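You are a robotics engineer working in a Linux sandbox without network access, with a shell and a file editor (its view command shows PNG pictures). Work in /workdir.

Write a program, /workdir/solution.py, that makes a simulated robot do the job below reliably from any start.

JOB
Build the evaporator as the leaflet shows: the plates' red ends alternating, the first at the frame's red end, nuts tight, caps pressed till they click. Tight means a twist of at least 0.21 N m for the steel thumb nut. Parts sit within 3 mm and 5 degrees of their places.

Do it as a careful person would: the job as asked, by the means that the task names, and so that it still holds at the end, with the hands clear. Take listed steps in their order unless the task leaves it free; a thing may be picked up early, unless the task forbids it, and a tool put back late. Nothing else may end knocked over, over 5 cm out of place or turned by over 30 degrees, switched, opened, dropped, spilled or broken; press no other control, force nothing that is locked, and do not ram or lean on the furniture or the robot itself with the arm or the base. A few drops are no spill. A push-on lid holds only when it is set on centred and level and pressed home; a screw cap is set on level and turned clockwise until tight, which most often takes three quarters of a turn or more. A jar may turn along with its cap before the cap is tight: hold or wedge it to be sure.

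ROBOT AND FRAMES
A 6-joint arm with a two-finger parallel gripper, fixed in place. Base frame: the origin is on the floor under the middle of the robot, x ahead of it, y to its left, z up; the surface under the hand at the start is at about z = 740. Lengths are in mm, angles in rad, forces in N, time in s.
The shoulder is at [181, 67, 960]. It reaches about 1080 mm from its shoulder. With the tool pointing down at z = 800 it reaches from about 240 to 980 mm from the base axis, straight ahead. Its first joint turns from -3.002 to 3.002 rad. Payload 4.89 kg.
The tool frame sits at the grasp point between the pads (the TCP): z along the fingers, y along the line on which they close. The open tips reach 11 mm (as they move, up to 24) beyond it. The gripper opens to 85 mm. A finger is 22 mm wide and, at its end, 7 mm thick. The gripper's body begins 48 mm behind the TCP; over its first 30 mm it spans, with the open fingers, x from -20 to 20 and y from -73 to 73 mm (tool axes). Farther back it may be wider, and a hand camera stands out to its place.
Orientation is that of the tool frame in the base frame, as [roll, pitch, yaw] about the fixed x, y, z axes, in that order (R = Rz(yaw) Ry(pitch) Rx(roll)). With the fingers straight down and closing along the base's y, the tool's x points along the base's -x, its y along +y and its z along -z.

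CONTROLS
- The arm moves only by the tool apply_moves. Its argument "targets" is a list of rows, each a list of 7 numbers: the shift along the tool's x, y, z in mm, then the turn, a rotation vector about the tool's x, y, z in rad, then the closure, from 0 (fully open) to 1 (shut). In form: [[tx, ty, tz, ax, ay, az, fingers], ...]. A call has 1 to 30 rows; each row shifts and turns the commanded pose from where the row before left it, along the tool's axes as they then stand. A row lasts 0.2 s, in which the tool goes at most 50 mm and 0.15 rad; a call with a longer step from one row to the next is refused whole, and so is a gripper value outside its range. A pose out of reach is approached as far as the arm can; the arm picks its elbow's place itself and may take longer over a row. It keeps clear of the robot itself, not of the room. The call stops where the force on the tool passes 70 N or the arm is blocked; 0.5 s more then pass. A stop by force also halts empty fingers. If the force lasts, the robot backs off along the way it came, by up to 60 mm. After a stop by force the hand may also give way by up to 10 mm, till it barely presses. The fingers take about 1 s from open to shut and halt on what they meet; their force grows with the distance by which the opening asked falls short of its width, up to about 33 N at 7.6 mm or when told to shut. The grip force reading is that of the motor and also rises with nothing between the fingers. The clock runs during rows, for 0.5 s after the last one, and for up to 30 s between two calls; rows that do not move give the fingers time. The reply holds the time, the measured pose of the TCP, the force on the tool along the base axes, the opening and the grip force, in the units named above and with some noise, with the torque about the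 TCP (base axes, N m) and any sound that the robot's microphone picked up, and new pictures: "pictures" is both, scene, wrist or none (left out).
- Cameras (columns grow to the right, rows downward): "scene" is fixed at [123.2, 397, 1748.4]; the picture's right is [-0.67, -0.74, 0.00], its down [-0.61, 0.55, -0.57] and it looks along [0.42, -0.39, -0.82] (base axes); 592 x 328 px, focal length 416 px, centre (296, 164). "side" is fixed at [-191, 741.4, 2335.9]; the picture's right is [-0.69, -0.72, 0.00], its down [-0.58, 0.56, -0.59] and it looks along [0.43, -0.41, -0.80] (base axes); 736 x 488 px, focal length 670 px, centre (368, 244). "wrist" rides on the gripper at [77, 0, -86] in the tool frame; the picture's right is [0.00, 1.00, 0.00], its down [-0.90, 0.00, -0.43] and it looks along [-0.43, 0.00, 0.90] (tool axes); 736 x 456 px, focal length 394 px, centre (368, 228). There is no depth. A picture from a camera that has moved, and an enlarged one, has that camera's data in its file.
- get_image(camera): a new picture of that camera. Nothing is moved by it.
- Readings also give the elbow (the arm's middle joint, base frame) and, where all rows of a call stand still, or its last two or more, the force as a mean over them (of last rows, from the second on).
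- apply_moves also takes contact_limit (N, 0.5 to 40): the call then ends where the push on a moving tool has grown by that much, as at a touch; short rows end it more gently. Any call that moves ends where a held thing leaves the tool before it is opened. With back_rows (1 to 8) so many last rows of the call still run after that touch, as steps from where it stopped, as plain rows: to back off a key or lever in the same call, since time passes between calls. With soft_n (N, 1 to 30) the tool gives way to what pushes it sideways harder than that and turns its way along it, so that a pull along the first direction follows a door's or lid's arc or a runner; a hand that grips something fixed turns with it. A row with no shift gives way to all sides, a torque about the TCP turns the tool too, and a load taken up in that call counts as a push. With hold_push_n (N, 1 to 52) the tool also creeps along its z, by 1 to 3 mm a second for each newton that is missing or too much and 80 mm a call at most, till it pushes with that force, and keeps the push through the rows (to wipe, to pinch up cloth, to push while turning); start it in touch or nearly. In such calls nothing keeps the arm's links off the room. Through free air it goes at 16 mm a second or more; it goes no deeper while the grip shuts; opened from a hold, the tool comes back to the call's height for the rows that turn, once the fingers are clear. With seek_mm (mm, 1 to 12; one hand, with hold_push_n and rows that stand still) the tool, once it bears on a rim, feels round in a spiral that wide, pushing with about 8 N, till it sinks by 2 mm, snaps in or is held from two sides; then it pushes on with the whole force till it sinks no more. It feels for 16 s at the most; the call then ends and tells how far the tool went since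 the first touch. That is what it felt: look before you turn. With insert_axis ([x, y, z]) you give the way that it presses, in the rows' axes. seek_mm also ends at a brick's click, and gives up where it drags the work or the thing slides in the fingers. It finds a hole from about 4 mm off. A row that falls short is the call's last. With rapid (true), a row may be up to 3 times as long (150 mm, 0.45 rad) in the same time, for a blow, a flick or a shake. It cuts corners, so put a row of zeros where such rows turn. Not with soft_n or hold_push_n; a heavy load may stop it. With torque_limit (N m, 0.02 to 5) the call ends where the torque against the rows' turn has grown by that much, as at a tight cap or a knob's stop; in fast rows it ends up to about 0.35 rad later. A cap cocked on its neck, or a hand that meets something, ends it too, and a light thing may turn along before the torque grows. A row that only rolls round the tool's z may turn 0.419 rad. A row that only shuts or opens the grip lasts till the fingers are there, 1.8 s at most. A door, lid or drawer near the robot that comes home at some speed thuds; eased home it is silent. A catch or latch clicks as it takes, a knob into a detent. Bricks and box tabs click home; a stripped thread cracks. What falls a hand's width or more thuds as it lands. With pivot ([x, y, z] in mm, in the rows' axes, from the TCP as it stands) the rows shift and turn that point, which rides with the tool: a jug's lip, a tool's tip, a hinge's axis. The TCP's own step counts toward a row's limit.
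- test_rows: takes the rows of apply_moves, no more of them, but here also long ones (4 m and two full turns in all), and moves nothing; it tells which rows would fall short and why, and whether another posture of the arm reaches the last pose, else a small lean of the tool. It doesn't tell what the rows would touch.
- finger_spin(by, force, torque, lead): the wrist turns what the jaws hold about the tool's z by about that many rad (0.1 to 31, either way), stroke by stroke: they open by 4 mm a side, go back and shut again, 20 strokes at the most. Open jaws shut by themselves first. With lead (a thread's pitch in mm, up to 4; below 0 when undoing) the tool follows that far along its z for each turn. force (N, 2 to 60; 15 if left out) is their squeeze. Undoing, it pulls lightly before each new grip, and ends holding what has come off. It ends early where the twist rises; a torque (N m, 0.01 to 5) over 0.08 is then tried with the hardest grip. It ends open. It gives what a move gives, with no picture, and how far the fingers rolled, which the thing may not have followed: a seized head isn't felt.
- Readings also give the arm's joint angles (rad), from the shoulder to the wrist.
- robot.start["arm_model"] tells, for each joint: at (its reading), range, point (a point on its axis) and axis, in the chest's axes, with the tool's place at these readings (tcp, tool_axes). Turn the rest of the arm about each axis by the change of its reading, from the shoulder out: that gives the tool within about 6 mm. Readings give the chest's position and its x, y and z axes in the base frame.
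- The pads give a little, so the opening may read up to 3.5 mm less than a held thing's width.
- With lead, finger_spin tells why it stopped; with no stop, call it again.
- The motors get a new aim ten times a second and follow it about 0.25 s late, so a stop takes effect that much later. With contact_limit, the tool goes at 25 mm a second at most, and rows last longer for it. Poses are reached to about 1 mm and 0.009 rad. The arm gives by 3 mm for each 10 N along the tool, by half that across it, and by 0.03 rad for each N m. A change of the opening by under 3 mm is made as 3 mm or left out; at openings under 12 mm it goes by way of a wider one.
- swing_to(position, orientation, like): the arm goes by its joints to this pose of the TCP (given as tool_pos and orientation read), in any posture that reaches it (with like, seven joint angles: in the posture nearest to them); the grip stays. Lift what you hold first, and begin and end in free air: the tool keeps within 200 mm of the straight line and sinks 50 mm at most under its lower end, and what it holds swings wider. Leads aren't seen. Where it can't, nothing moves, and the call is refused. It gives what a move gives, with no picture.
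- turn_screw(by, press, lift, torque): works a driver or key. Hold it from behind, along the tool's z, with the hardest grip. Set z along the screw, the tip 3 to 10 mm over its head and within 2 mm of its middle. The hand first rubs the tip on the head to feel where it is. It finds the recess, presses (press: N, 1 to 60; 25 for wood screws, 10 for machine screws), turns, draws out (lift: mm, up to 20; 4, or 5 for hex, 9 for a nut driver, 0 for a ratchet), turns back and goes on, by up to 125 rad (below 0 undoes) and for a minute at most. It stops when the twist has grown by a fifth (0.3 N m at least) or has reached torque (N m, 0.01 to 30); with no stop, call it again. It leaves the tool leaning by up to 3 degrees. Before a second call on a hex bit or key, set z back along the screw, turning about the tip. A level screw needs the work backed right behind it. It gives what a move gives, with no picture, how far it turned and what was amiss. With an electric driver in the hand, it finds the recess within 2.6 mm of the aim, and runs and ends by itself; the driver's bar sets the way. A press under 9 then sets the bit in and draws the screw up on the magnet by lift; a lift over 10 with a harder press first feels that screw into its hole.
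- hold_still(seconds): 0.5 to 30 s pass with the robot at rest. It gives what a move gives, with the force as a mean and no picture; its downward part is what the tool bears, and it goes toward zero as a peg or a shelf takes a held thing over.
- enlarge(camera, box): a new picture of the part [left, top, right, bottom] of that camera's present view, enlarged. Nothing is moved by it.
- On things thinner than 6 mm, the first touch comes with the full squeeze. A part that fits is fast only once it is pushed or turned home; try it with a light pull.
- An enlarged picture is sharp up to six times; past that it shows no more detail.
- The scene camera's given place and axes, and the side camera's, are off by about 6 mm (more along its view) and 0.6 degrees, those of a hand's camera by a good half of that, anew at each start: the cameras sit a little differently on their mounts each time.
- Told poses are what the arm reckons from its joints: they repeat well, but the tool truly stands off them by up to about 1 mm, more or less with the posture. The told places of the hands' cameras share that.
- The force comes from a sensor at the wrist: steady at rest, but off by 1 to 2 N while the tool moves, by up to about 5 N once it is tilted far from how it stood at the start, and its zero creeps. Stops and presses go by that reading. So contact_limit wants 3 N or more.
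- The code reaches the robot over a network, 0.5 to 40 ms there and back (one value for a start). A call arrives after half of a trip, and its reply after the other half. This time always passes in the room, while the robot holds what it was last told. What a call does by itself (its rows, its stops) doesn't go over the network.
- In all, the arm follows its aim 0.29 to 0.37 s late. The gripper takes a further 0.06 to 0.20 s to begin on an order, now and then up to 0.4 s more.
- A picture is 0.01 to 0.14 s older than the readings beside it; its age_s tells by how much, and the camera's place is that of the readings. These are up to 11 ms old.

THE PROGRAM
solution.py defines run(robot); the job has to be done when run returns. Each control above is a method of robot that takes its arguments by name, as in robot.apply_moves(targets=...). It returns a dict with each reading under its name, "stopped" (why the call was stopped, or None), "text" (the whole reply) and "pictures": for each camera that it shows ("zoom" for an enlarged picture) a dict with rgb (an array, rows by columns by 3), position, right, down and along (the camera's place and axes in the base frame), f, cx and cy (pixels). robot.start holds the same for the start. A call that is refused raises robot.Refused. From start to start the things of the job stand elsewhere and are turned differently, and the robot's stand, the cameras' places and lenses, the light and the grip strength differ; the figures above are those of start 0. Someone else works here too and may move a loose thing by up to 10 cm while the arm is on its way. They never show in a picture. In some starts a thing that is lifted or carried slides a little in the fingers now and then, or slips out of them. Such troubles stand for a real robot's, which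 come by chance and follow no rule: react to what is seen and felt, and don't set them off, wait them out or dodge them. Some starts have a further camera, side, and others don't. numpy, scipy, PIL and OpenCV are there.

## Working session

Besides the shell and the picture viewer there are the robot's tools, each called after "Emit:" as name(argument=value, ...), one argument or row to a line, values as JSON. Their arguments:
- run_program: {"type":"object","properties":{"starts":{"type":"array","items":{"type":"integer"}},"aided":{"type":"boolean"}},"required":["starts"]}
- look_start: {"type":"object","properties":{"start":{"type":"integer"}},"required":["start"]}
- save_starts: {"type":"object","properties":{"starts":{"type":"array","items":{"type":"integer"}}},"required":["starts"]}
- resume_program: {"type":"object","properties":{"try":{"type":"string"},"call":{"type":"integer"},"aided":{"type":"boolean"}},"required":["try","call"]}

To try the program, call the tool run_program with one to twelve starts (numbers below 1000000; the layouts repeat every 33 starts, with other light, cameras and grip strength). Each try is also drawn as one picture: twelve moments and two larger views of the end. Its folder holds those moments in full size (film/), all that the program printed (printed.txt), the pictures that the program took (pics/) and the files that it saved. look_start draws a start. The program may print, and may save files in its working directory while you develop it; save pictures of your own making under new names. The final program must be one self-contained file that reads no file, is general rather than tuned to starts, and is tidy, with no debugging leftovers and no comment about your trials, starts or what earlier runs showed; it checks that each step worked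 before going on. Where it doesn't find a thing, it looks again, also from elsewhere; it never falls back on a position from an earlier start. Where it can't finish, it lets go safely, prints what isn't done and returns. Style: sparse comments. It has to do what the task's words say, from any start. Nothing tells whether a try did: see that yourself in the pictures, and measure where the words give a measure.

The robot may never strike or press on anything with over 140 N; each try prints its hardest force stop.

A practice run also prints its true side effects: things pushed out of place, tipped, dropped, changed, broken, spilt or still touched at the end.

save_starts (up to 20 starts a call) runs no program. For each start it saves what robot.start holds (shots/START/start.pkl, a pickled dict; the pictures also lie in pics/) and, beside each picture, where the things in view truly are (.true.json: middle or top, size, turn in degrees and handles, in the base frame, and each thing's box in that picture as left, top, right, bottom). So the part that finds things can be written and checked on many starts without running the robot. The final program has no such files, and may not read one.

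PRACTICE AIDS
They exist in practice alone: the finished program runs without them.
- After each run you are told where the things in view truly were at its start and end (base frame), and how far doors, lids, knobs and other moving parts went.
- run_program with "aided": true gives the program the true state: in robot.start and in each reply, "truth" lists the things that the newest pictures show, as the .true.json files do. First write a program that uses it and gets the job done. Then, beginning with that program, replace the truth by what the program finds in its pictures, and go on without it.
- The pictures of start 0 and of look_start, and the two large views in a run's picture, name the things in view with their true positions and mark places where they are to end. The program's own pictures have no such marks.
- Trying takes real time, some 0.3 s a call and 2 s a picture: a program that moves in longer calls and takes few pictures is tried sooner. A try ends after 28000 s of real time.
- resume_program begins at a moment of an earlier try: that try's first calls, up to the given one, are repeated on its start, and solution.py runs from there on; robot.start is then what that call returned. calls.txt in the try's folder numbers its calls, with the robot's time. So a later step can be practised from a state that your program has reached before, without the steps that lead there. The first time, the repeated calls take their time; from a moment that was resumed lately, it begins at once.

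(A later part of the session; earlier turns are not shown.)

```bash
cd /workdir && ls -la . src dev && cat mk.py && cat dev/trace.py && cat src/a_arm.py
```

```text
.:
total 8604
drwxr-xr-x  8 agent agent    4096 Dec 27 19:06 .
drwxr-xr-x 22 root  root     4096 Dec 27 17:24 ..
drwxr-xr-x  2 agent agent    4096 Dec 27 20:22 dev
-rw-r--r--  1 agent agent     649 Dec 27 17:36 dump.py
-rw-r--r--  1 agent agent 2960537 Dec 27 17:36 m.png
-rw-r--r--  1 agent agent 1304370 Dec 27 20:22 m1.png
-rw-r--r--  1 agent agent 4441101 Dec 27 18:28 m2.png
-rw-r--r--  1 agent agent     563 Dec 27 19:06 mk.py
-rw-r--r--  1 agent agent     450 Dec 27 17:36 mont.py
drwxr-xr-x  2 agent agent    4096 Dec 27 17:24 pics
drwxr-xr-x 37 agent agent    4096 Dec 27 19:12 runs
drwxr-xr-x 35 agent agent    4096 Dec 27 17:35 shots
-rw-r--r--  1 agent agent   52440 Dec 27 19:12 solution.py
drwxr-xr-x  2 agent agent    4096 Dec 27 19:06 src
drwxr-xr-x  3 agent agent    4096 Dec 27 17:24 start0

dev:
total 160
drwxr-xr-x 2 agent agent 4096 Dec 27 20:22 .
drwxr-xr-x 8 agent agent 4096 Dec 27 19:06 ..
-rw-r--r-- 1 agent agent 2757 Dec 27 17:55 base.py
-rw-r--r-- 1 agent agent  176 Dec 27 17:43 cal0.npy
-rw-r--r-- 1 agent agent 1389 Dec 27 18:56 cal14.pkl
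-rw-r--r-- 1 agent agent 1046 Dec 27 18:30 dbg.py
-rw-r--r-- 1 agent agent 1714 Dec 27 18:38 e10.py
-rw-r--r-- 1 agent agent 1492 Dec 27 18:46 e11.py
-rw-r--r-- 1 agent agent 2434 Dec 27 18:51 e12.py
-rw-r--r-- 1 agent agent 1588 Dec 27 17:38 e2.py
-rw-r--r-- 1 agent agent 1114 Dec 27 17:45 e3.py
-rw-r--r-- 1 agent agent  997 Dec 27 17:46 e4.py
-rw-r--r-- 1 agent agent 1334 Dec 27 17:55 e5.py
-rw-r--r-- 1 agent agent 1020 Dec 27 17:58 e6.py
-rw-r--r-- 1 agent agent 1165 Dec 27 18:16 e7.py
-rw-r--r-- 1 agent agent 1686 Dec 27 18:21 e8.py
-rw-r--r-- 1 agent agent 1814 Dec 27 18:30 e9.py
-rw-r--r-- 1 agent agent 3226 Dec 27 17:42 fit1.py
-rw-r--r-- 1 agent agent 3412 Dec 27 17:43 fit2.py
-rw-r--r-- 1 agent agent 3422 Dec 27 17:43 fit3.py
-rw-r--r-- 1 agent agent 3472 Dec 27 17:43 fit4.py
-rw-r--r-- 1 agent agent  595 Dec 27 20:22 fr.py
-rw-r--r-- 1 agent agent 2230 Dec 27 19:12 lib.py
-rw-r--r-- 1 agent agent  868 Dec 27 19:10 pics.py
-rw-r--r-- 1 agent agent 1067 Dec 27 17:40 rect.py
-rw-r--r-- 1 agent agent  445 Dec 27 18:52 sheet.py
-rw-r--r-- 1 agent agent  421 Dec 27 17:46 show.py
-rw-r--r-- 1 agent agent 1230 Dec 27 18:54 t1.py
-rw-r--r-- 1 agent agent 1212 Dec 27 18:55 t2.py
-rw-r--r-- 1 agent agent 1859 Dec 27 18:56 t3.py
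-rw-r--r-- 1 agent agent 1270 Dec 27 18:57 t4.py
-rw-r--r-- 1 agent agent  457 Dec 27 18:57 t5.py
-rw-r--r-- 1 agent agent  577 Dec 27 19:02 t6.py
-rw-r--r-- 1 agent agent  410 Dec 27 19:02 t7.py
-rw-r--r-- 1 agent agent  617 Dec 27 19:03 t8.py
-rw-r--r-- 1 agent agent  564 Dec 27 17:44 tops.py
-rw-r--r-- 1 agent agent 5219 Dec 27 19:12 trace.py
-rw-r--r-- 1 agent agent 3485 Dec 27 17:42 vis0.py
-rw-r--r-- 1 agent agent 1071 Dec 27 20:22 zs.py

src:
total 60
drwxr-xr-x 2 agent agent  4096 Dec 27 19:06 .
drwxr-xr-x 8 agent agent  4096 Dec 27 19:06 ..
-rw-r--r-- 1 agent agent  7565 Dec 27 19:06 a_arm.py
-rw-r--r-- 1 agent agent 18415 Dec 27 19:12 b_see.py
-rw-r--r-- 1 agent agent 21218 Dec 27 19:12 c_job.py
import sys,glob,base64
src=''.join(open(f).read() for f in sorted(glob.glob('/workdir/src/*.py')))
a=sys.argv[1:]
extra=[x for x in a if x.endswith('.py')]; a=[x for x in a if not x.endswith('.py')]
if a!=['final']:
    st,n=(base64.b64encode(open(f'/workdir/{a[0]}/state_{a[1]}.pkl','rb').read()).decode(),int(a[1])) if a else ('',0)
    src+=f'\nSTATE={st!r}\nFIRST_CALL={n}\n'+open('/workdir/dev/trace.py').read()+''.join(open(x).read() for x in extra)
open('/workdir/solution.py','w').write(src); compile(src,'s','exec'); print(len(src.splitlines()),'lines')


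import pickle, base64, traceback
np.set_printoptions(precision=1, suppress=True, linewidth=220, legacy='1.25')
KINDS = [PLATE, COVER, NUT, CAP]
class Counted:
    def __init__(s, robot): s.r, s.n, s.start, s.Refused, s.t = robot, FIRST_CALL, robot.start, robot.Refused, 0
    def __getattr__(s, k):
        f = getattr(s.r, k)
        def g(**kw):
            s.n += 1
            r = f(**kw); s.t = r.get('time_s', s.t)
            extra = {a: b for a, b in r.items() if a in ('heard',) or a.startswith('out of') or 'seek' in a}
            if r.get('stopped') or extra:
                log('   !', k, {a: b for a, b in kw.items() if a != 'targets'}, r.get('tool_pos'), 'F', r.get('force'), 'gap', r.get('finger_gap'), (r.get('stopped') or '')[:110], extra)
            return r
        return g
LOG = open('log.txt', 'w'); LOOKS = {}; BRIEF = []
def log(*a): print('[%d %.1fs]' % (R.n, R.t), *a, file=LOG, flush=True)
def ps(p): return '%s r%s' % (p.t, np.degrees(turn_of(p.R)))
def fl(p): return '%s y%.1f tilt%.1f' % (p.t, np.degrees(p.yaw), np.degrees(np.arccos(min(1, p.R[2, 2]))))
LAST = []
_fit = Fit.__init__
def fit(s, *a, **k):
    _fit(s, *a, **k); LAST[:] = [s]
Fit.__init__ = fit
def lf(): f = LAST[0]; return 'share %.2f n %d firm %.0f z %.1f' % (f.share, f.count, f.firmness, f.pose.t[2])
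def hook(cls, name):
    def deco(f):
        if hasattr(cls, name):
            old = getattr(cls, name)
            setattr(cls, name, lambda s, *a, **k: f(s, lambda: old(s, *a, **k), *a, **k))
    return deco
def pack(j):
    P = lambda p: (p.t, p.R)
    return dict(base=j.arm.base, eye=P(j.eye), mount=j.mount, frame=P(j.frame or j.eye), leaflet=[(P(p), b) for p, b in j.leaflet], racks=[(P(p), b) for p, b in j.racks],
                loose=[[P(p) for p in j.loose[k]] for k in KINDS], built=[(KINDS.index(k), P(p)) for k, p in j.built], tight=getattr(j, 'tight', False))
def unpack(j, d):
    P = lambda p: Pose(*p); j.eye = P(d['eye'])
    j.mount, j.frame, j.leaflet, j.racks = d['mount'], P(d['frame']), [(P(p), b) for p, b in d['leaflet']], [(P(p), b) for p, b in d['racks']]
    j.loose = {k: [P(p) for p in L] for k, L in zip(KINDS, d['loose'])}; j.built = [(KINDS[k], P(p)) for k, p in d['built']]; j.tight = d['tight']
def save(j): pickle.dump(pack(j), open('state_%d.pkl' % R.n, 'wb'))
@hook(Job, 'begin')
def _(s, f):
    if STATE: return unpack(s, pickle.loads(base64.b64decode(STATE)))
    f(); log('BEGIN mount', s.mount[:3], np.degrees(s.mount[3:]).round(2).tolist(), 'frame', fl(s.frame), 'leaflet', len(s.leaflet), [len(s.loose[k]) for k in KINDS])
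    for k in KINDS[2:]: log('  ', k.name, [(*p.t[:2].round().astype(int).tolist(), int(norm((p.t - s.arm.base)[:2]))) for p in s.loose[k]])
@hook(Job, 'survey')
def _(s, f, *a): log('SURVEY'); return f()
@hook(Job, 'find_frame')
def _(s, f, *a): log('FIND FRAME'); return f()
@hook(Job, 'see_frame')
def _(s, f, *a):
    old = s.frame; r = f(); d = old.inv() @ s.frame
    log('   frame', r, lf(), 'moved', d.t[:2].round(2).tolist(), round(np.degrees(d.yaw), 2)); return r
@hook(Job, 'see_held')
def _(s, f, *a):
    old = s.in_hand; r = f(); d = old.inv() @ s.in_hand
    log('   held', r, lf(), 'moved', d.t.round(2).tolist(), np.degrees(turn_of(d.R)), 'gap', s.arm.gap); return r
@hook(Job, 'take')
def _(s, f, part, pose):
    log(' take', part.name, fl(pose)); r = f()
    log(' take ->', r, lf(), 'gap', s.arm.gap, 'lean %.2f roll %.2f' % (np.arccos(min(1, -s.arm.pose.R[2, 2])), s.arm.roll(s.arm.pose))); return r
@hook(Job, 'place')
def _(s, f, *a):
    r = f(); log(' placed: over by %.1f' % (s.arm.pose.t[2] - r.t[2]), 'F', s.arm.force); return r
@hook(Job, 'is_seated')
def _(s, f, part, seat):
    r = f(); log(' seated', r, lf(), ps((s.frame @ seat).inv() @ LAST[0].pose)); return r
@hook(Job, 'mount_part')
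def _(s, f, part, seat, *a):
    if STATE and sum(1 for k, p in s.built if k is part and norm(p.t - seat.t) < 1): return
    save(s); log('MOUNT', part.name, seat.t); return f()
@hook(Job, 'tighten')
def _(s, f):
    if getattr(s, 'tight', False): return
    save(s); log('TIGHTEN'); f(); s.tight = True
@hook(Job, 'run_down')
def _(s, f, stud):
    if STATE and R.n == FIRST_CALL: return
    return f()
@hook(Job, 'check_grip')
def _(s, f):
    try: f()
    except Slipped: log('SLIPPED', s.held.name, 'gap', s.arm.gap, s.arm.pose.t); BRIEF.append('slip %s@%d' % (s.held.name[:5], R.n)); raise
TW = []
@hook(Arm, 'twist')
def _(s, f, a, **k):
    r = f()
    if a > 0: TW.append(round(s.read['wrist_torque'][2], 2))
    return r
@hook(Job, 'stroke')
def _(s, f, *a):
    TW.clear(); r = f(); log('   stroke', np.round(r, 2).tolist(), TW, 'F', s.arm.force); return r
@hook(Job, 'look')
def _(s, f):
    v = f(); LOOKS[R.n] = dict(pack(s), gap=s.arm.gap, held=s.held and (KINDS.index(s.held), s.in_hand.t, s.in_hand.R)); return v
_run = run
def run(robot):
    global R
    R = Counted(robot)
    if STATE: R.start = dict(R.start, pictures=dict(wrist=dict(position=[0, 0, 0], right=[1, 0, 0], down=[0, 1, 0], along=[0, 0, 1]), scene=None))
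    try: _run(R)
    except Exception: log(traceback.format_exc()); print(traceback.format_exc()[-300:])
    log('END'); print(*BRIEF); pickle.dump(LOOKS, open('looks.pkl', 'wb'))
"""Builds the plate evaporator: channel plates, pressure plate, thumb nuts and port caps."""
import cv2
import numpy as np
from scipy.ndimage import gaussian_filter1d
from scipy.optimize import least_squares
from scipy.spatial.transform import Rotation

TABLE = 740.0
UP = np.array([0.0, 0.0, 1.0])
FULL_GAP = 85.3


class Failed(Exception):
    pass


# ---------------------------------------------------------------- geometry

def vec(*a):
    return np.array(a, float)


def norm(v):
    return float(np.linalg.norm(v))


def unit(v):
    return v / np.maximum(np.linalg.norm(v, axis=-1, keepdims=True), 1e-9)


def rotv(v):
    return Rotation.from_rotvec(v).as_matrix()


def turn_of(R):
    return Rotation.from_matrix(R).as_rotvec()


def rotz(a):
    return rotv(a * UP)


def wrap(a):
    return (a + np.pi) % (2 * np.pi) - np.pi


def down(yaw, pitch=0.0):
    """Tool axes with the fingers down; the camera looks towards yaw, and pitch swings the tips that way."""
    return rotz(yaw) @ rotv([0, -pitch, 0]) @ np.diag([-1.0, 1.0, -1.0])


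class Pose:
    def __init__(self, t, R=np.eye(3)):
        self.t, self.R = np.array(t, float), R

    def __matmul__(self, other):
        return Pose(self.at(other.t), self.R @ other.R)

    def at(self, points):
        return np.asarray(points, float) @ self.R.T + self.t

    def inv(self):
        return Pose(-self.R.T @ self.t, self.R.T)

    def shifted(self, by):
        return Pose(self.t + by, self.R)

    @property
    def yaw(self):
        return float(np.arctan2(self.R[1, 0], self.R[0, 0]))


def flat(x, y, z, yaw=0.0):
    return Pose([x, y, z], rotz(yaw))


def tip_reach(gap):
    """How far the fingertips stand beyond the TCP at an opening."""
    return np.sqrt(57.15 ** 2 - (gap / 2 - 5.2) ** 2) - 33.1


# ---------------------------------------------------------------- the arm

class Arm:
    WRIST_BACK, WRIST_LINK, WRIST_SIDE, STRETCH, ROLL_LIMIT = 242.0, 100.0, 134.0, 813.0, 2.98

    def __init__(self, robot):
        self.robot, self.read = robot, robot.start
        chest = Pose(self.read["chest position"], np.array(self.read["chest axes"], float).T)
        self.base = chest.at(self.read["arm_model"]["point"][0])
        self.closure = float(np.clip(1 - self.gap / FULL_GAP, 0, 1))
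        self.aim = self.pose
        self.sounds = []

    @property
    def pose(self):
        return Pose(self.read["tool_pos"], Rotation.from_euler("xyz", self.read["orientation"]).as_matrix())

    @property
    def gap(self):
        return self.read["finger_gap"]

    @property
    def force(self):
        return np.array(self.read.get("mean force", self.read["force"]), float)

    def bearing(self, point):
        d = point - self.base
        return float(np.arctan2(d[1], d[0]))

    def wrist(self, point, z):
        """The wrist's centre, and the axes that the last joint's angle is counted from."""
        centre = point - self.WRIST_BACK * z
        a = self.bearing(centre) - np.arcsin(min(1.0, self.WRIST_SIDE / norm((centre - self.base)[:2])))
        side = vec(-np.sin(a), np.cos(a), 0)
        out = unit(np.cross(z, side))
        return centre, out, np.cross(out, z), side

    def roll(self, pose):
        _, out, across, _ = self.wrist(pose.t, pose.R[:, 2])
        return float(np.arctan2(pose.R[:, 0] @ across, -pose.R[:, 0] @ out))

    def rolled(self, point, z, roll):
        _, out, across, _ = self.wrist(point, z)
        x = across * np.sin(roll) - out * np.cos(roll)
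        return Pose(point, np.column_stack([x, np.cross(z, x), z]))

    def forearm_end(self, pose):
        centre, out, _, side = self.wrist(pose.t, pose.R[:, 2])
        return centre - self.WRIST_LINK * out - self.WRIST_SIDE * side

    def reaches(self, pose):
        d = self.forearm_end(pose) - self.base
        return norm(d) < self.STRETCH and norm(d[:2]) > 230 and abs(self.roll(pose)) < self.ROLL_LIMIT

    def note(self, reply):
        self.read = reply
        self.sounds += [str(v) for k, v in reply.items() if "sound" in k or "hear" in k]

    def rows(self, rows, **options):
        """Runs rows; tells whether all of them ran in full."""
        rows = [[float(v) for v in row] for row in rows]
        for i in range(0, len(rows), 30):
            self.note(self.robot.apply_moves(targets=rows[i:i + 30], **options))
            if self.read["stopped"] or any(k.startswith("out of reach") for k in self.read):
                return False
        return True

    def pulled_in(self, pose):
        """The pose, brought towards the robot as far as it takes to reach it."""
        inward = unit((self.base - pose.t) * [1, 1, 0])
        return next((p for p in (pose.shifted(d * inward) for d in range(0, 250, 8)) if self.reaches(p)), pose)

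    def path(self, start, goal, n):
        """Poses along a straight line, with the last joint turning evenly so that it stays in range."""
        z0, z1, r0, r1 = start.R[:, 2], goal.R[:, 2], self.roll(start), self.roll(goal)
        return [self.rolled(start.t + (goal.t - start.t) * s, unit(z0 + (z1 - z0) * s), r0 + (r1 - r0) * s)
                for s in np.arange(1, n) / n] + [goal]

    def leg(self, start, goal, step):
        n = int(max(1, np.ceil(norm(goal.t - start.t) / step)))
        while True:
            path = self.path(start, goal, n)
            steps = [a.inv() @ b for a, b in zip([start] + path, path)]
            rows = [[*s.t, *turn_of(s.R), self.closure] for s in steps]
            most = max(norm(row[3:6]) for row in rows)
            if most < 0.145:
                return rows
            n = max(n + 1, int(n * most / 0.145))

    def move(self, *goals, step=45.0, gap=None, rest=1, **options):
        if gap is not None:
            self.closure = float(np.clip(1 - gap / FULL_GAP, 0, 1))
        start = self.aim
        rows = [row for a, b in zip((start,) + goals, goals) for row in self.leg(a, b, step)]
        done = self.rows(rows + [[0] * 6 + [self.closure]] * rest, **options)
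        goal, now = goals[-1], self.pose
        if not done and "contact_limit" in options and len(goals) == 1:
            way = unit(goal.t - start.t)
            self.aim = Pose(start.t + way * (way @ (now.t - start.t)), goal.R)
        elif not done:
            self.aim = now
        elif options:
            self.aim = goal
        else:
            self.aim = Pose((goal.t + now.t) / 2, rotv(0.3 * turn_of(now.R @ goal.R.T)) @ goal.R)
        return done

    def settle(self, goal, **options):
        """Moves, and repeats the move until the reading agrees with the goal."""
        for slack in (0.4, 0.5, 0.6, 0.7, 0.8, 0.9):
            if not self.move(goal, **options):
                return False
            now = self.pose
            if norm((now.t - goal.t)[:2]) < slack and abs(turn_of(now.R @ goal.R.T)[2]) < 0.0055:
                break
        return True

    def grip(self, gap):
        self.closure = float(np.clip(1 - gap / FULL_GAP, 0, 1))
        self.rows([[0] * 6 + [self.closure]] * 2)

    def twist(self, angle, **options):
        """Rolls the tool round its own z."""
        n = int(np.ceil(abs(angle) / 0.4))
        done = self.rows([[0, 0, 0, 0, 0, angle / n, self.closure]] * n, **options)
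        self.aim = self.aim @ Pose([0, 0, 0], rotz(angle)) if done else self.pose
        return done

    def seek(self):
        """Feels round for a hole straight below, and pushes down into it."""
        self.rows([[0] * 6 + [self.closure]] * 2, hold_push_n=8, seek_mm=4, insert_axis=(-self.pose.R[2]).tolist())
        self.aim = self.pose
```

```bash
cd /workdir && cat src/b_see.py
```

```text
# ---------------------------------------------------------------- the parts' edges

BLUE, RED, YELLOW, DARK, BEAD, ANY = range(6)
LEAST_STEP = vec(0.12, 0.12, 0.12, 0.12, 0.15, 0.05)


def samples(points, tangents, kind, low, fillet):
    """Rows of: point, the point that counts instead where its wall faces the camera (NaN: none), tangent, fillet, kind."""
    return np.column_stack([points, low, tangents, np.tile([fillet, kind], (len(points), 1))])


def line(a, b, z, kind, n, wall=0.0, fillet=0.0):
    """An edge that has its colour on the left."""
    a, b = vec(*a, z), vec(*b, z)
    points = a + np.outer((np.arange(n) + 0.5) / n, b - a)
    return samples(points, np.tile(unit(b - a), (n, 1)), kind, points - wall * UP, fillet)


def ring(x, y, z, radius, kind, n, wall=0.0, flare=0.0, hole=False):
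    a = (np.arange(n) + 0.5) * 2 * np.pi / n
    out = np.column_stack([np.cos(a), np.sin(a), 0 * a])
    points = vec(x, y, z) + radius * out
    return samples(points, np.cross(UP, out) * (-1 if hole else 1), kind, points + flare * out - wall * UP, 0)


def box(low, high):
    return vec(*low), vec(*high)


STUDS = [(-33, -46), (33, 46), (33, -46), (-33, 46)]
PORTS = [(69, -13.5), (69, 13.5), (-69, -13.5), (-69, 13.5)]
RACK, BED, STUD_TOP, PLATE_PITCH, PLATES = 14.0, 24.0, 81.0, 4.0, 8
COVER_TOP, PORT_TOP = 6.0, 32.0
STACK_TOP = BED + PLATES * PLATE_PITCH


def frame_edges():
    rim = dict(wall=7.6, fillet=1.5)
    return np.vstack([line((-114, -58), (100, -58), 12.9, BLUE, 50, **rim),
                      line((100, 58), (-114, 58), 12.9, BLUE, 50, **rim),
                      line((-118.1, 56), (-118.1, -56), 12.9, BLUE, 56, **rim),
                      line((118.3, -56), (118.3, 56), 12.9, RED, 36, **rim),
                      line((103.75, -56), (103.75, -32), 14.4, BLUE, 10), line((103.75, 32), (103.75, 56), 14.4, BLUE, 10)]
                     + [ring(x, y, STUD_TOP, 3.15, ANY, 20, wall=np.nan) for x, y in STUDS])


def plate_edges():
    edges = [line((-76, -25.2), (76, -25.2), 3, BEAD, 40), line((50, 25.1), (-50, 25.1), 3, BEAD, 28),
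             line((83.5, 26), (83.5, 8), 3.7, RED, 8), line((83.5, -8), (83.5, -26), 3.7, RED, 8),
             line((100, 8), (100, 21), 3.7, RED, 6, wall=3), line((100, -21), (100, -8), 3.7, RED, 6, wall=3)]
    for s in (-1, 1):
        edges += [line((s * 80.9, -21), (s * 80.9, -7), 3, BEAD, 8), line((s * 55.1, 22), (s * 62.9, 2), 3, BEAD, 8),
                  line((s * 67, -1.4), (s * 77, -2.6), 3, BEAD, 5), ring(s * 68.9, 13.4, 3, 9.77, BEAD, 24)]
    return np.vstack(edges)


def port_edges(z):
    return np.vstack([ring(x, y, z + PORT_TOP, 5.5, DARK, 24) for x, y in PORTS])


def cover_edges():
    corners = [(-105, -57), (105, -57), (105, 57), (-105, 57)]
    return np.vstack([line(a, b, COVER_TOP, BLUE, int(norm(vec(*a) - b) / 4), wall=np.nan)
                      for a, b in zip(corners, corners[1:] + corners)] + [port_edges(0)])


class Part:
    """A kind of part; its origin is the middle of its underside, and x points to its red end."""

    def __init__(self, name, edges, size, width=0.0, opening=0.0, tips=0.0, waist=0.0):
        self.name, self.edges, self.height = name, edges, size[2]
        self.box = box((-size[0] / 2, -size[1] / 2, 0), (size[0] / 2, size[1] / 2, size[2]))
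        self.round = size[0] == size[1]
        # Its width between the pads, their opening on the way in, the heights of their tips and of the hold.
        self.width, self.opening, self.tips, self.waist = width, opening, tips, waist


FRAME = Part("frame", frame_edges(), (240, 120, 14))
CLOSED = Part("frame", np.vstack([frame_edges(), port_edges(STACK_TOP - 0.5)]), (240, 120, 14))
PLATE = Part("channel plate", plate_edges(), (200, 56, 4), width=56, opening=70, tips=-2.5, waist=1.5)
COVER = Part("pressure plate", cover_edges(), (210, 114, 6), width=12, opening=34, tips=8.5, waist=15)
NUT = Part("nut", ring(0, 0, 15, 4.3, DARK, 32), (28, 28, 15), width=27.5, opening=46, tips=2.5, waist=10)
CAP = Part("cap", ring(0, 0, 17.5, 10.85, YELLOW, 48, wall=17, flare=0.4), (22, 22, 18),
           width=21.6, opening=40, tips=9, waist=14)


def finger_boxes(gap):
    y, z = gap / 2, tip_reach(gap)
    one = [((-12, y - 0.5, z - 40), (12, y + 8.5, z + 0.5)), ((-15, y + 2, z - 80), (15, y + 19, z - 8)),
           ((-21, y - 8, -60), (21, y + 26, z - 42)), ((-15, y, -70), (15, 75, z - 52))]
    return [box(lo, hi) for lo, hi in one] + [box((lo[0], -hi[1], lo[2]), (hi[0], -lo[1], hi[2])) for lo, hi in one]


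# ---------------------------------------------------------------- pictures

def camera_of(picture):
    axes = np.array([picture["right"], picture["down"], picture["along"]], float).T
    return Pose(picture["position"], Rotation.from_matrix(axes).as_matrix())


class View:
    """A picture of the hand camera, which is told to sit at `eye` on the tool and truly sits off that by `mount`."""

    def __init__(self, picture, eye, mount, gap, screens):
        self.f, self.centre = picture["f"], vec(picture["cx"] - 0.5, picture["cy"] - 0.5)
        self.told = camera_of(picture)
        self.tool = self.told @ eye.inv()
        self.screens = [(self.tool, b) for b in finger_boxes(gap)] + screens
        self.remount(mount)
        rgb = picture["rgb"].astype(np.float32)
        grey = rgb[(np.ptp(rgb, axis=2) < 0.3 * rgb.mean(2)) & (rgb.mean(2) > 70) & (rgb.max(2) < 250)]
        white = np.median(grey[grey.sum(1) >= np.median(grey.sum(1))], 0) if len(grey) > 2000 else vec(1, 1, 1)
        self.rgb = rgb / (150 * white / white.mean()).astype(np.float32)
        r, g, b = cv2.split(self.rgb)
        dark = -np.log((r + g + b) / 3 + 0.15)
        self.layers = [b - r, r - g, g - b, -(r + g + b) / 3, dark, np.log(self.rgb + 0.15)]

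    def remount(self, mount):
        self.camera = self.told @ Pose(mount[:3], rotv(mount[3:]))

    def pixels(self, points):
        p = self.camera.inv().at(points)
        return self.f * p[..., :2] / np.maximum(p[..., 2:], 1) + self.centre

    def rays(self, uv):
        uv = np.asarray(uv, float)
        return np.concatenate([(uv - self.centre) / self.f, np.ones(uv.shape[:-1] + (1,))], -1) @ self.camera.R.T

    def on_level(self, uv, z):
        d = self.rays(uv)
        return self.camera.t + d * (z - self.camera.t[2]) / np.minimum(d[..., 2:], -0.05)

    def inside(self, uv):
        h, w = self.rgb.shape[:2]
        return ((uv > 1) & (uv < [w - 2, h - 2])).all(-1)

    def shows(self, points, screens=()):
        """Which points lie in the picture with no known box in front of them."""
        points = np.atleast_2d(points)
        seen = self.inside(self.pixels(points))
        for pose, (low, high) in [*self.screens, *screens]:
            local = pose.inv()
            eye = local.at(self.camera.t)
            way = local.at(points) - eye + 1e-9
            a, b = (low - eye) / way, (high - eye) / way
            seen &= np.maximum(np.minimum(a, b).max(1), 0) > np.minimum(np.maximum(a, b).min(1), 1)
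        return seen

    def match(self, edges, pose, reach, screens=()):
        """Looks across each edge for its like. Gives the model points, the normals of the planes through the
        camera and the edges found, which were found, which should show, and a pixel's size."""
        eye = self.camera.t
        P, T, kind = pose.at(edges[:, :3]), edges[:, 6:9] @ pose.R.T, edges[:, 10].astype(int)
        facing = (np.cross(T, pose.R[:, 2]) * (eye - P)).sum(1) > 0
        usable = ~facing | np.isfinite(edges[:, 5])
        P = np.where((facing & usable)[:, None], pose.at(edges[:, 3:6]), P)
        out = unit(np.cross(T, eye - P))
        P = P + out * edges[:, 9:10]
        pixel = float(np.median(np.linalg.norm(P - eye, axis=1))) / self.f
        step, blur = pixel / 2, max(0.9 * pixel, reach / 8)
        k = int((reach + 3 * max(blur, 1)) / step)
        s = np.arange(-k, k + 1) * step
        uv = self.pixels(P[:, None] + out[:, None] * s[:, None]).astype(np.float32)
        shown = usable & self.inside(uv).all(1) & self.shows(P + out, screens) & self.shows(P - out, screens)
        score = np.zeros(uv.shape[:2])
        for c in np.unique(kind):
            i = kind == c
            cut = cv2.remap(self.layers[c], uv[i, :, 0], uv[i, :, 1], cv2.INTER_LINEAR).astype(float)
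            if c == BEAD:
                sigma = max(blur, 0.9) / step
                score[i] = -2 * sigma ** 2 * gaussian_filter1d(cut, sigma, axis=1, order=2, mode="nearest")
            else:
                slope = -2.5 * blur / step * gaussian_filter1d(cut, blur / step, axis=1, order=1, mode="nearest")
                score[i] = np.sqrt((slope ** 2).mean(2)) if c == ANY else slope
        rows = np.arange(len(P))
        peak = np.zeros(score.shape, bool)
        peak[:, 1:-1] = (score[:, 1:-1] >= score[:, :-2]) & (score[:, 1:-1] > score[:, 2:])
        peak &= (np.abs(s) <= reach) & (score > LEAST_STEP[kind, None])
        j = np.argmax(np.where(peak, score * (1 - 0.4 * (s / reach) ** 2), -1), 1).clip(1, 2 * k - 1)
        a, b, c = score[rows, j - 1], score[rows, j], score[rows, j + 1]
        offset = s[j] + step * np.clip(0.5 * (a - c) / np.minimum(a - 2 * b + c, -1e-9), -1, 1)
        normal = unit(np.cross(T, eye - P - out * offset[:, None]))
        return P, normal, shown & peak.any(1), shown, pixel


def solve(J, miss, scale, hold, held=0.0):
    """A robust least-squares step; `hold` ties each unknown to where it was at first, `held` ago."""
    x = np.zeros(J.shape[1])
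    for spread in (4, 2, 1, 1):
        w = 1 / (1 + ((miss + J @ x) / (spread * scale)) ** 2)
        x = -np.linalg.solve(J.T @ (J * w[:, None]) + np.diag(hold ** 2), J.T @ (w * miss) + hold ** 2 * held)
    return x


def pose_terms(pose, P, normal):
    local = normal @ pose.R
    return np.hstack([local, np.cross(pose.inv().at(P), local)])


FIXED = 1e5
# How firmly a fit holds on to: shift x, y, z; turn x, y, z; the swell of all edges by blur or glare.
LEVEL = vec(0.02, 0.02, FIXED, FIXED, FIXED, 1, FIXED)
RAISED = vec(0.02, 0.02, 1, FIXED, FIXED, 1, FIXED)
TILTED = vec(0.02, 0.02, 0.05, 2, 2, 1, FIXED)
ROUND = vec(0.02, 0.02, FIXED, FIXED, FIXED, FIXED, 2)
WIDE, NEAR = (9, 6, 4, 2.5, 1.5, 1.2), (4, 2.5, 1.5, 1.2)


class Fit:
    """A part's pose fitted to the edges in some views, and the share of its visible edges that agree."""

    def __init__(self, part, pose, views, hold, reaches=WIDE, screens=()):
        moved = np.zeros(7)
        for reach in reaches:
            J, miss, shown, pixel = [], [], 0, 0
            for view in views:
                pixel = norm(pose.t - view.camera.t) / view.f
                P, normal, found, visible, pixel = view.match(part.edges, pose, max(reach, 1.6 * pixel), screens)
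                J.append(np.column_stack([pose_terms(pose, P, normal), np.ones(len(P))])[found])
                miss.append((normal * (P - view.camera.t)).sum(1)[found])
                shown += visible.sum()
            J, miss = np.vstack(J), np.concatenate(miss)
            x = solve(J, miss, max(reach / 5, pixel / 3), hold, moved)
            pose, moved = pose @ Pose(x[:3], rotv(x[3:6])), moved + np.r_[x[:6], 0]
        agree = np.abs(miss + J @ x) < max(0.45, 0.7 * pixel)
        self.part, self.pose, self.pixel = part, pose, pixel
        self.count, self.share = int(agree.sum()), agree.sum() / max(shown, 1)
        self.firmness = float(np.linalg.eigvalsh(J[agree, :2].T @ J[agree, :2])[0])

    def good(self, share=0.6, firmness=5.0):
        return self.share >= share and self.firmness >= firmness


def calibrate(views, part, pose):
    """The hand camera's true place on its mount, from several views of a part that lies flat on the table."""
    mount, hold = np.zeros(6), np.r_[0.3, 0.3, 0.3, 60, 60, 60, LEVEL[:6]]
    for reach in (9, 7, 5, 3, 2, 1.5, 1.2):
        J, miss = [], []
        for view in views:
            view.remount(mount)
            P, normal, found, _, _ = view.match(part.edges, pose, reach)
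            J.append(np.hstack([-pose_terms(view.camera, P, normal), pose_terms(pose, P, normal)])[found])
            miss.append((normal * (P - view.camera.t)).sum(1)[found])
        x = solve(np.vstack(J), np.concatenate(miss), reach / 4, hold, np.r_[mount, np.zeros(6)])
        mount, pose = mount + x[:6], pose @ Pose(x[6:9], rotv(x[9:]))
    return mount, pose


# ---------------------------------------------------------------- finding parts

def patches(view, colour, z):
    """Patches of a colour, laid on the level z: middle, length, width, and the heading of the long side."""
    r, g, b = cv2.split(cv2.GaussianBlur(view.rgb, (0, 0), 0.7))
    mask = {RED: (r > 1.45 * g) & (r - g > 0.15), BLUE: (b > 1.4 * r) & (b - r > 0.12) & (b > 1.1 * g),
            YELLOW: (g > 1.7 * b) & (g - b > 0.2) & (g > 0.72 * r)}[colour]
    for contour in cv2.findContours(mask.astype(np.uint8), cv2.RETR_EXTERNAL, cv2.CHAIN_APPROX_NONE)[0]:
        if len(contour) >= 12:
            points = view.on_level(contour[:, 0], z)[:, :2].astype(np.float32)
            middle, (length, width), angle = cv2.minAreaRect(points)
            yield vec(*middle, z), max(length, width), min(length, width), np.radians(angle + 90 * (width > length))


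def guess_frames(view):
    for middle, length, width, heading in patches(view, RED, TABLE + 12):
        if 50 < length < 135 and width < 34:
            for side in (-1, 1):
                for slide in [0] if length > 110 else [length / 2 - 60, 60 - length / 2]:
                    yield flat(*middle[:2], TABLE, heading + side * np.pi / 2) @ Pose([-112, slide, 0])


def guess_plates(view):
    for z in (TABLE + RACK, TABLE):
        tabs = [p[0] for p in patches(view, RED, z + 3.7) if 13 < p[1] < 30 and p[2] > 8]
        for a in tabs:
            for b in tabs:
                if 29 < norm(a - b) < 39:
                    yield flat(*(a + b)[:2] / 2, z, np.arctan2(*(a - b)[1::-1]) + np.pi / 2) @ Pose([-91.5, 0, 0])


def guess_covers(view):
    for middle, length, width, heading in patches(view, BLUE, TABLE + COVER_TOP):
        if 150 < length < 235 and 90 < width < 135:
            for slide in [0] if length > 200 else [length / 2 - 105, 105 - length / 2]:
                yield flat(*middle[:2], TABLE, heading) @ Pose([slide, 0, 0])


def guess_caps(view):
    for middle, length, width, _ in patches(view, YELLOW, TABLE + 9):
        if 17 < width < 32 and length < 48:
            yield flat(*middle[:2], TABLE)


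def guess_nuts(view, z=TABLE):
    """Dark spots of a bore's size in an even grey ring."""
    h, w = view.rgb.shape[:2]
    corners = view.on_level([[0, 0], [w, 0], [0, h], [w, h]], z)[:, :2]
    low = np.maximum(corners.min(0), view.camera.t[:2] - 550)
    high = np.minimum(corners.max(0), view.camera.t[:2] + 550)
    x, y = np.meshgrid(np.arange(low[0], high[0]), np.arange(low[1], high[1]))
    uv = view.pixels(np.dstack([x, y, np.full(x.shape, z + NUT.height)])).astype(np.float32)
    dark, tint = (cv2.remap(layer, uv[..., 0], uv[..., 1], cv2.INTER_LINEAR)
                  for layer in (view.layers[BEAD], np.ptp(view.layers[ANY], axis=2)))
    radius = np.hypot(*np.mgrid[-12:13, -12:13])

    def mean(image, inner, outer):
        kernel = ((radius >= inner) & (radius <= outer)).astype(np.float32)
        return cv2.filter2D(image, -1, kernel / kernel.sum())

    around = mean(dark, 6.5, 11)
    uneven = np.sqrt(np.maximum(mean(dark ** 2, 6.5, 11) - around ** 2, 0))
    score = (mean(dark, 0, 3.3) - around - 1.5 * uneven) * view.inside(uv) * (mean(tint, 6.5, 11) < 0.25)
    rows, cols = np.nonzero((score > 0.08) & (score == cv2.dilate(score, np.ones((15, 15), np.uint8))))
    for i in np.argsort(-score[rows, cols])[:30]:
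        yield flat(x[rows[i], cols[i]], y[rows[i], cols[i]], z)


def find(part, view, screens=()):
    """All parts of a kind that a view shows, the surest first."""
    guess = {FRAME: guess_frames, PLATE: guess_plates, COVER: guess_covers, NUT: guess_nuts, CAP: guess_caps}[part]
    fits = []
    for pose in guess(view):
        if part.round:
            fit = Fit(part, pose, [view], ROUND, NEAR if part is CAP else NEAR[1:], screens)
        else:
            fit = Fit(part, pose, [view], LEVEL, WIDE, screens)
        if not part.round and fit.good(0.2):
            fit = Fit(part, fit.pose, [view], RAISED if part is PLATE else TILTED, NEAR, screens)
        if fit.good() and fit.count > 0.33 * len(part.edges):
            fits.append(fit)
    kept = []
    for fit in sorted(fits, key=lambda f: -f.count):
        if all(norm((fit.pose.t - other.pose.t)[:2]) > 15 for other in kept):
            kept.append(fit)
    return kept



def find_leaflet(first, second):
    """The standing leaflet, as a list of one box or none, from the print that two views have in common."""
    sift = cv2.SIFT_create(contrastThreshold=0.02)
    (keys, looks), (keys2, looks2) = (
        sift.detectAndCompute(cv2.convertScaleAbs(v.rgb.mean(2), alpha=150), None) for v in (first, second))
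    if min(len(keys), len(keys2)) < 30:
        return []
    pairs = [m for m, n in cv2.BFMatcher().knnMatch(looks, looks2, k=2) if m.distance < 0.85 * n.distance]
    a = unit(first.rays(np.reshape([keys[m.queryIdx].pt for m in pairs], (-1, 2))))
    b = unit(second.rays(np.reshape([keys2[m.trainIdx].pt for m in pairs], (-1, 2))))
    across, base = np.cross(a, b), second.camera.t - first.camera.t
    depth = (np.cross(base, b) * across).sum(1) / ((across ** 2).sum(1) + 1e-12)
    points = first.camera.t + a * depth[:, None]
    points = points[(np.abs(unit(across) @ base) < 3) & (depth > 80) & (depth < 900) & (points[:, 2] > TABLE + 30)]
    best = points[:0]
    for p, q, r in np.random.default_rng(0).choice(points, (400, 3)) if len(points) >= 20 else []:
        normal = unit(np.cross(q - p, r - p))
        near = points[np.abs((points - p) @ normal) < 5]
        if norm(normal[:2]) > 0.5 and len(near) > len(best):
            best = near
    if len(best) < 20:
        return []
    normal = np.linalg.svd(best - best.mean(0), full_matrices=False)[2][2]
    normal *= np.sign(normal @ (first.camera.t - best[0]))
    along = unit(np.cross(UP, normal))
    pose = Pose(best.mean(0), np.column_stack([along, np.cross(normal, along), normal]))
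    x, y, _ = np.sort(pose.inv().at(best), axis=0).T
    return [(pose, box((x[1] - 40, (TABLE - pose.t[2]) / pose.R[2, 1], -120), (x[-2] + 40, y[-2] + 25, 2)))]
```

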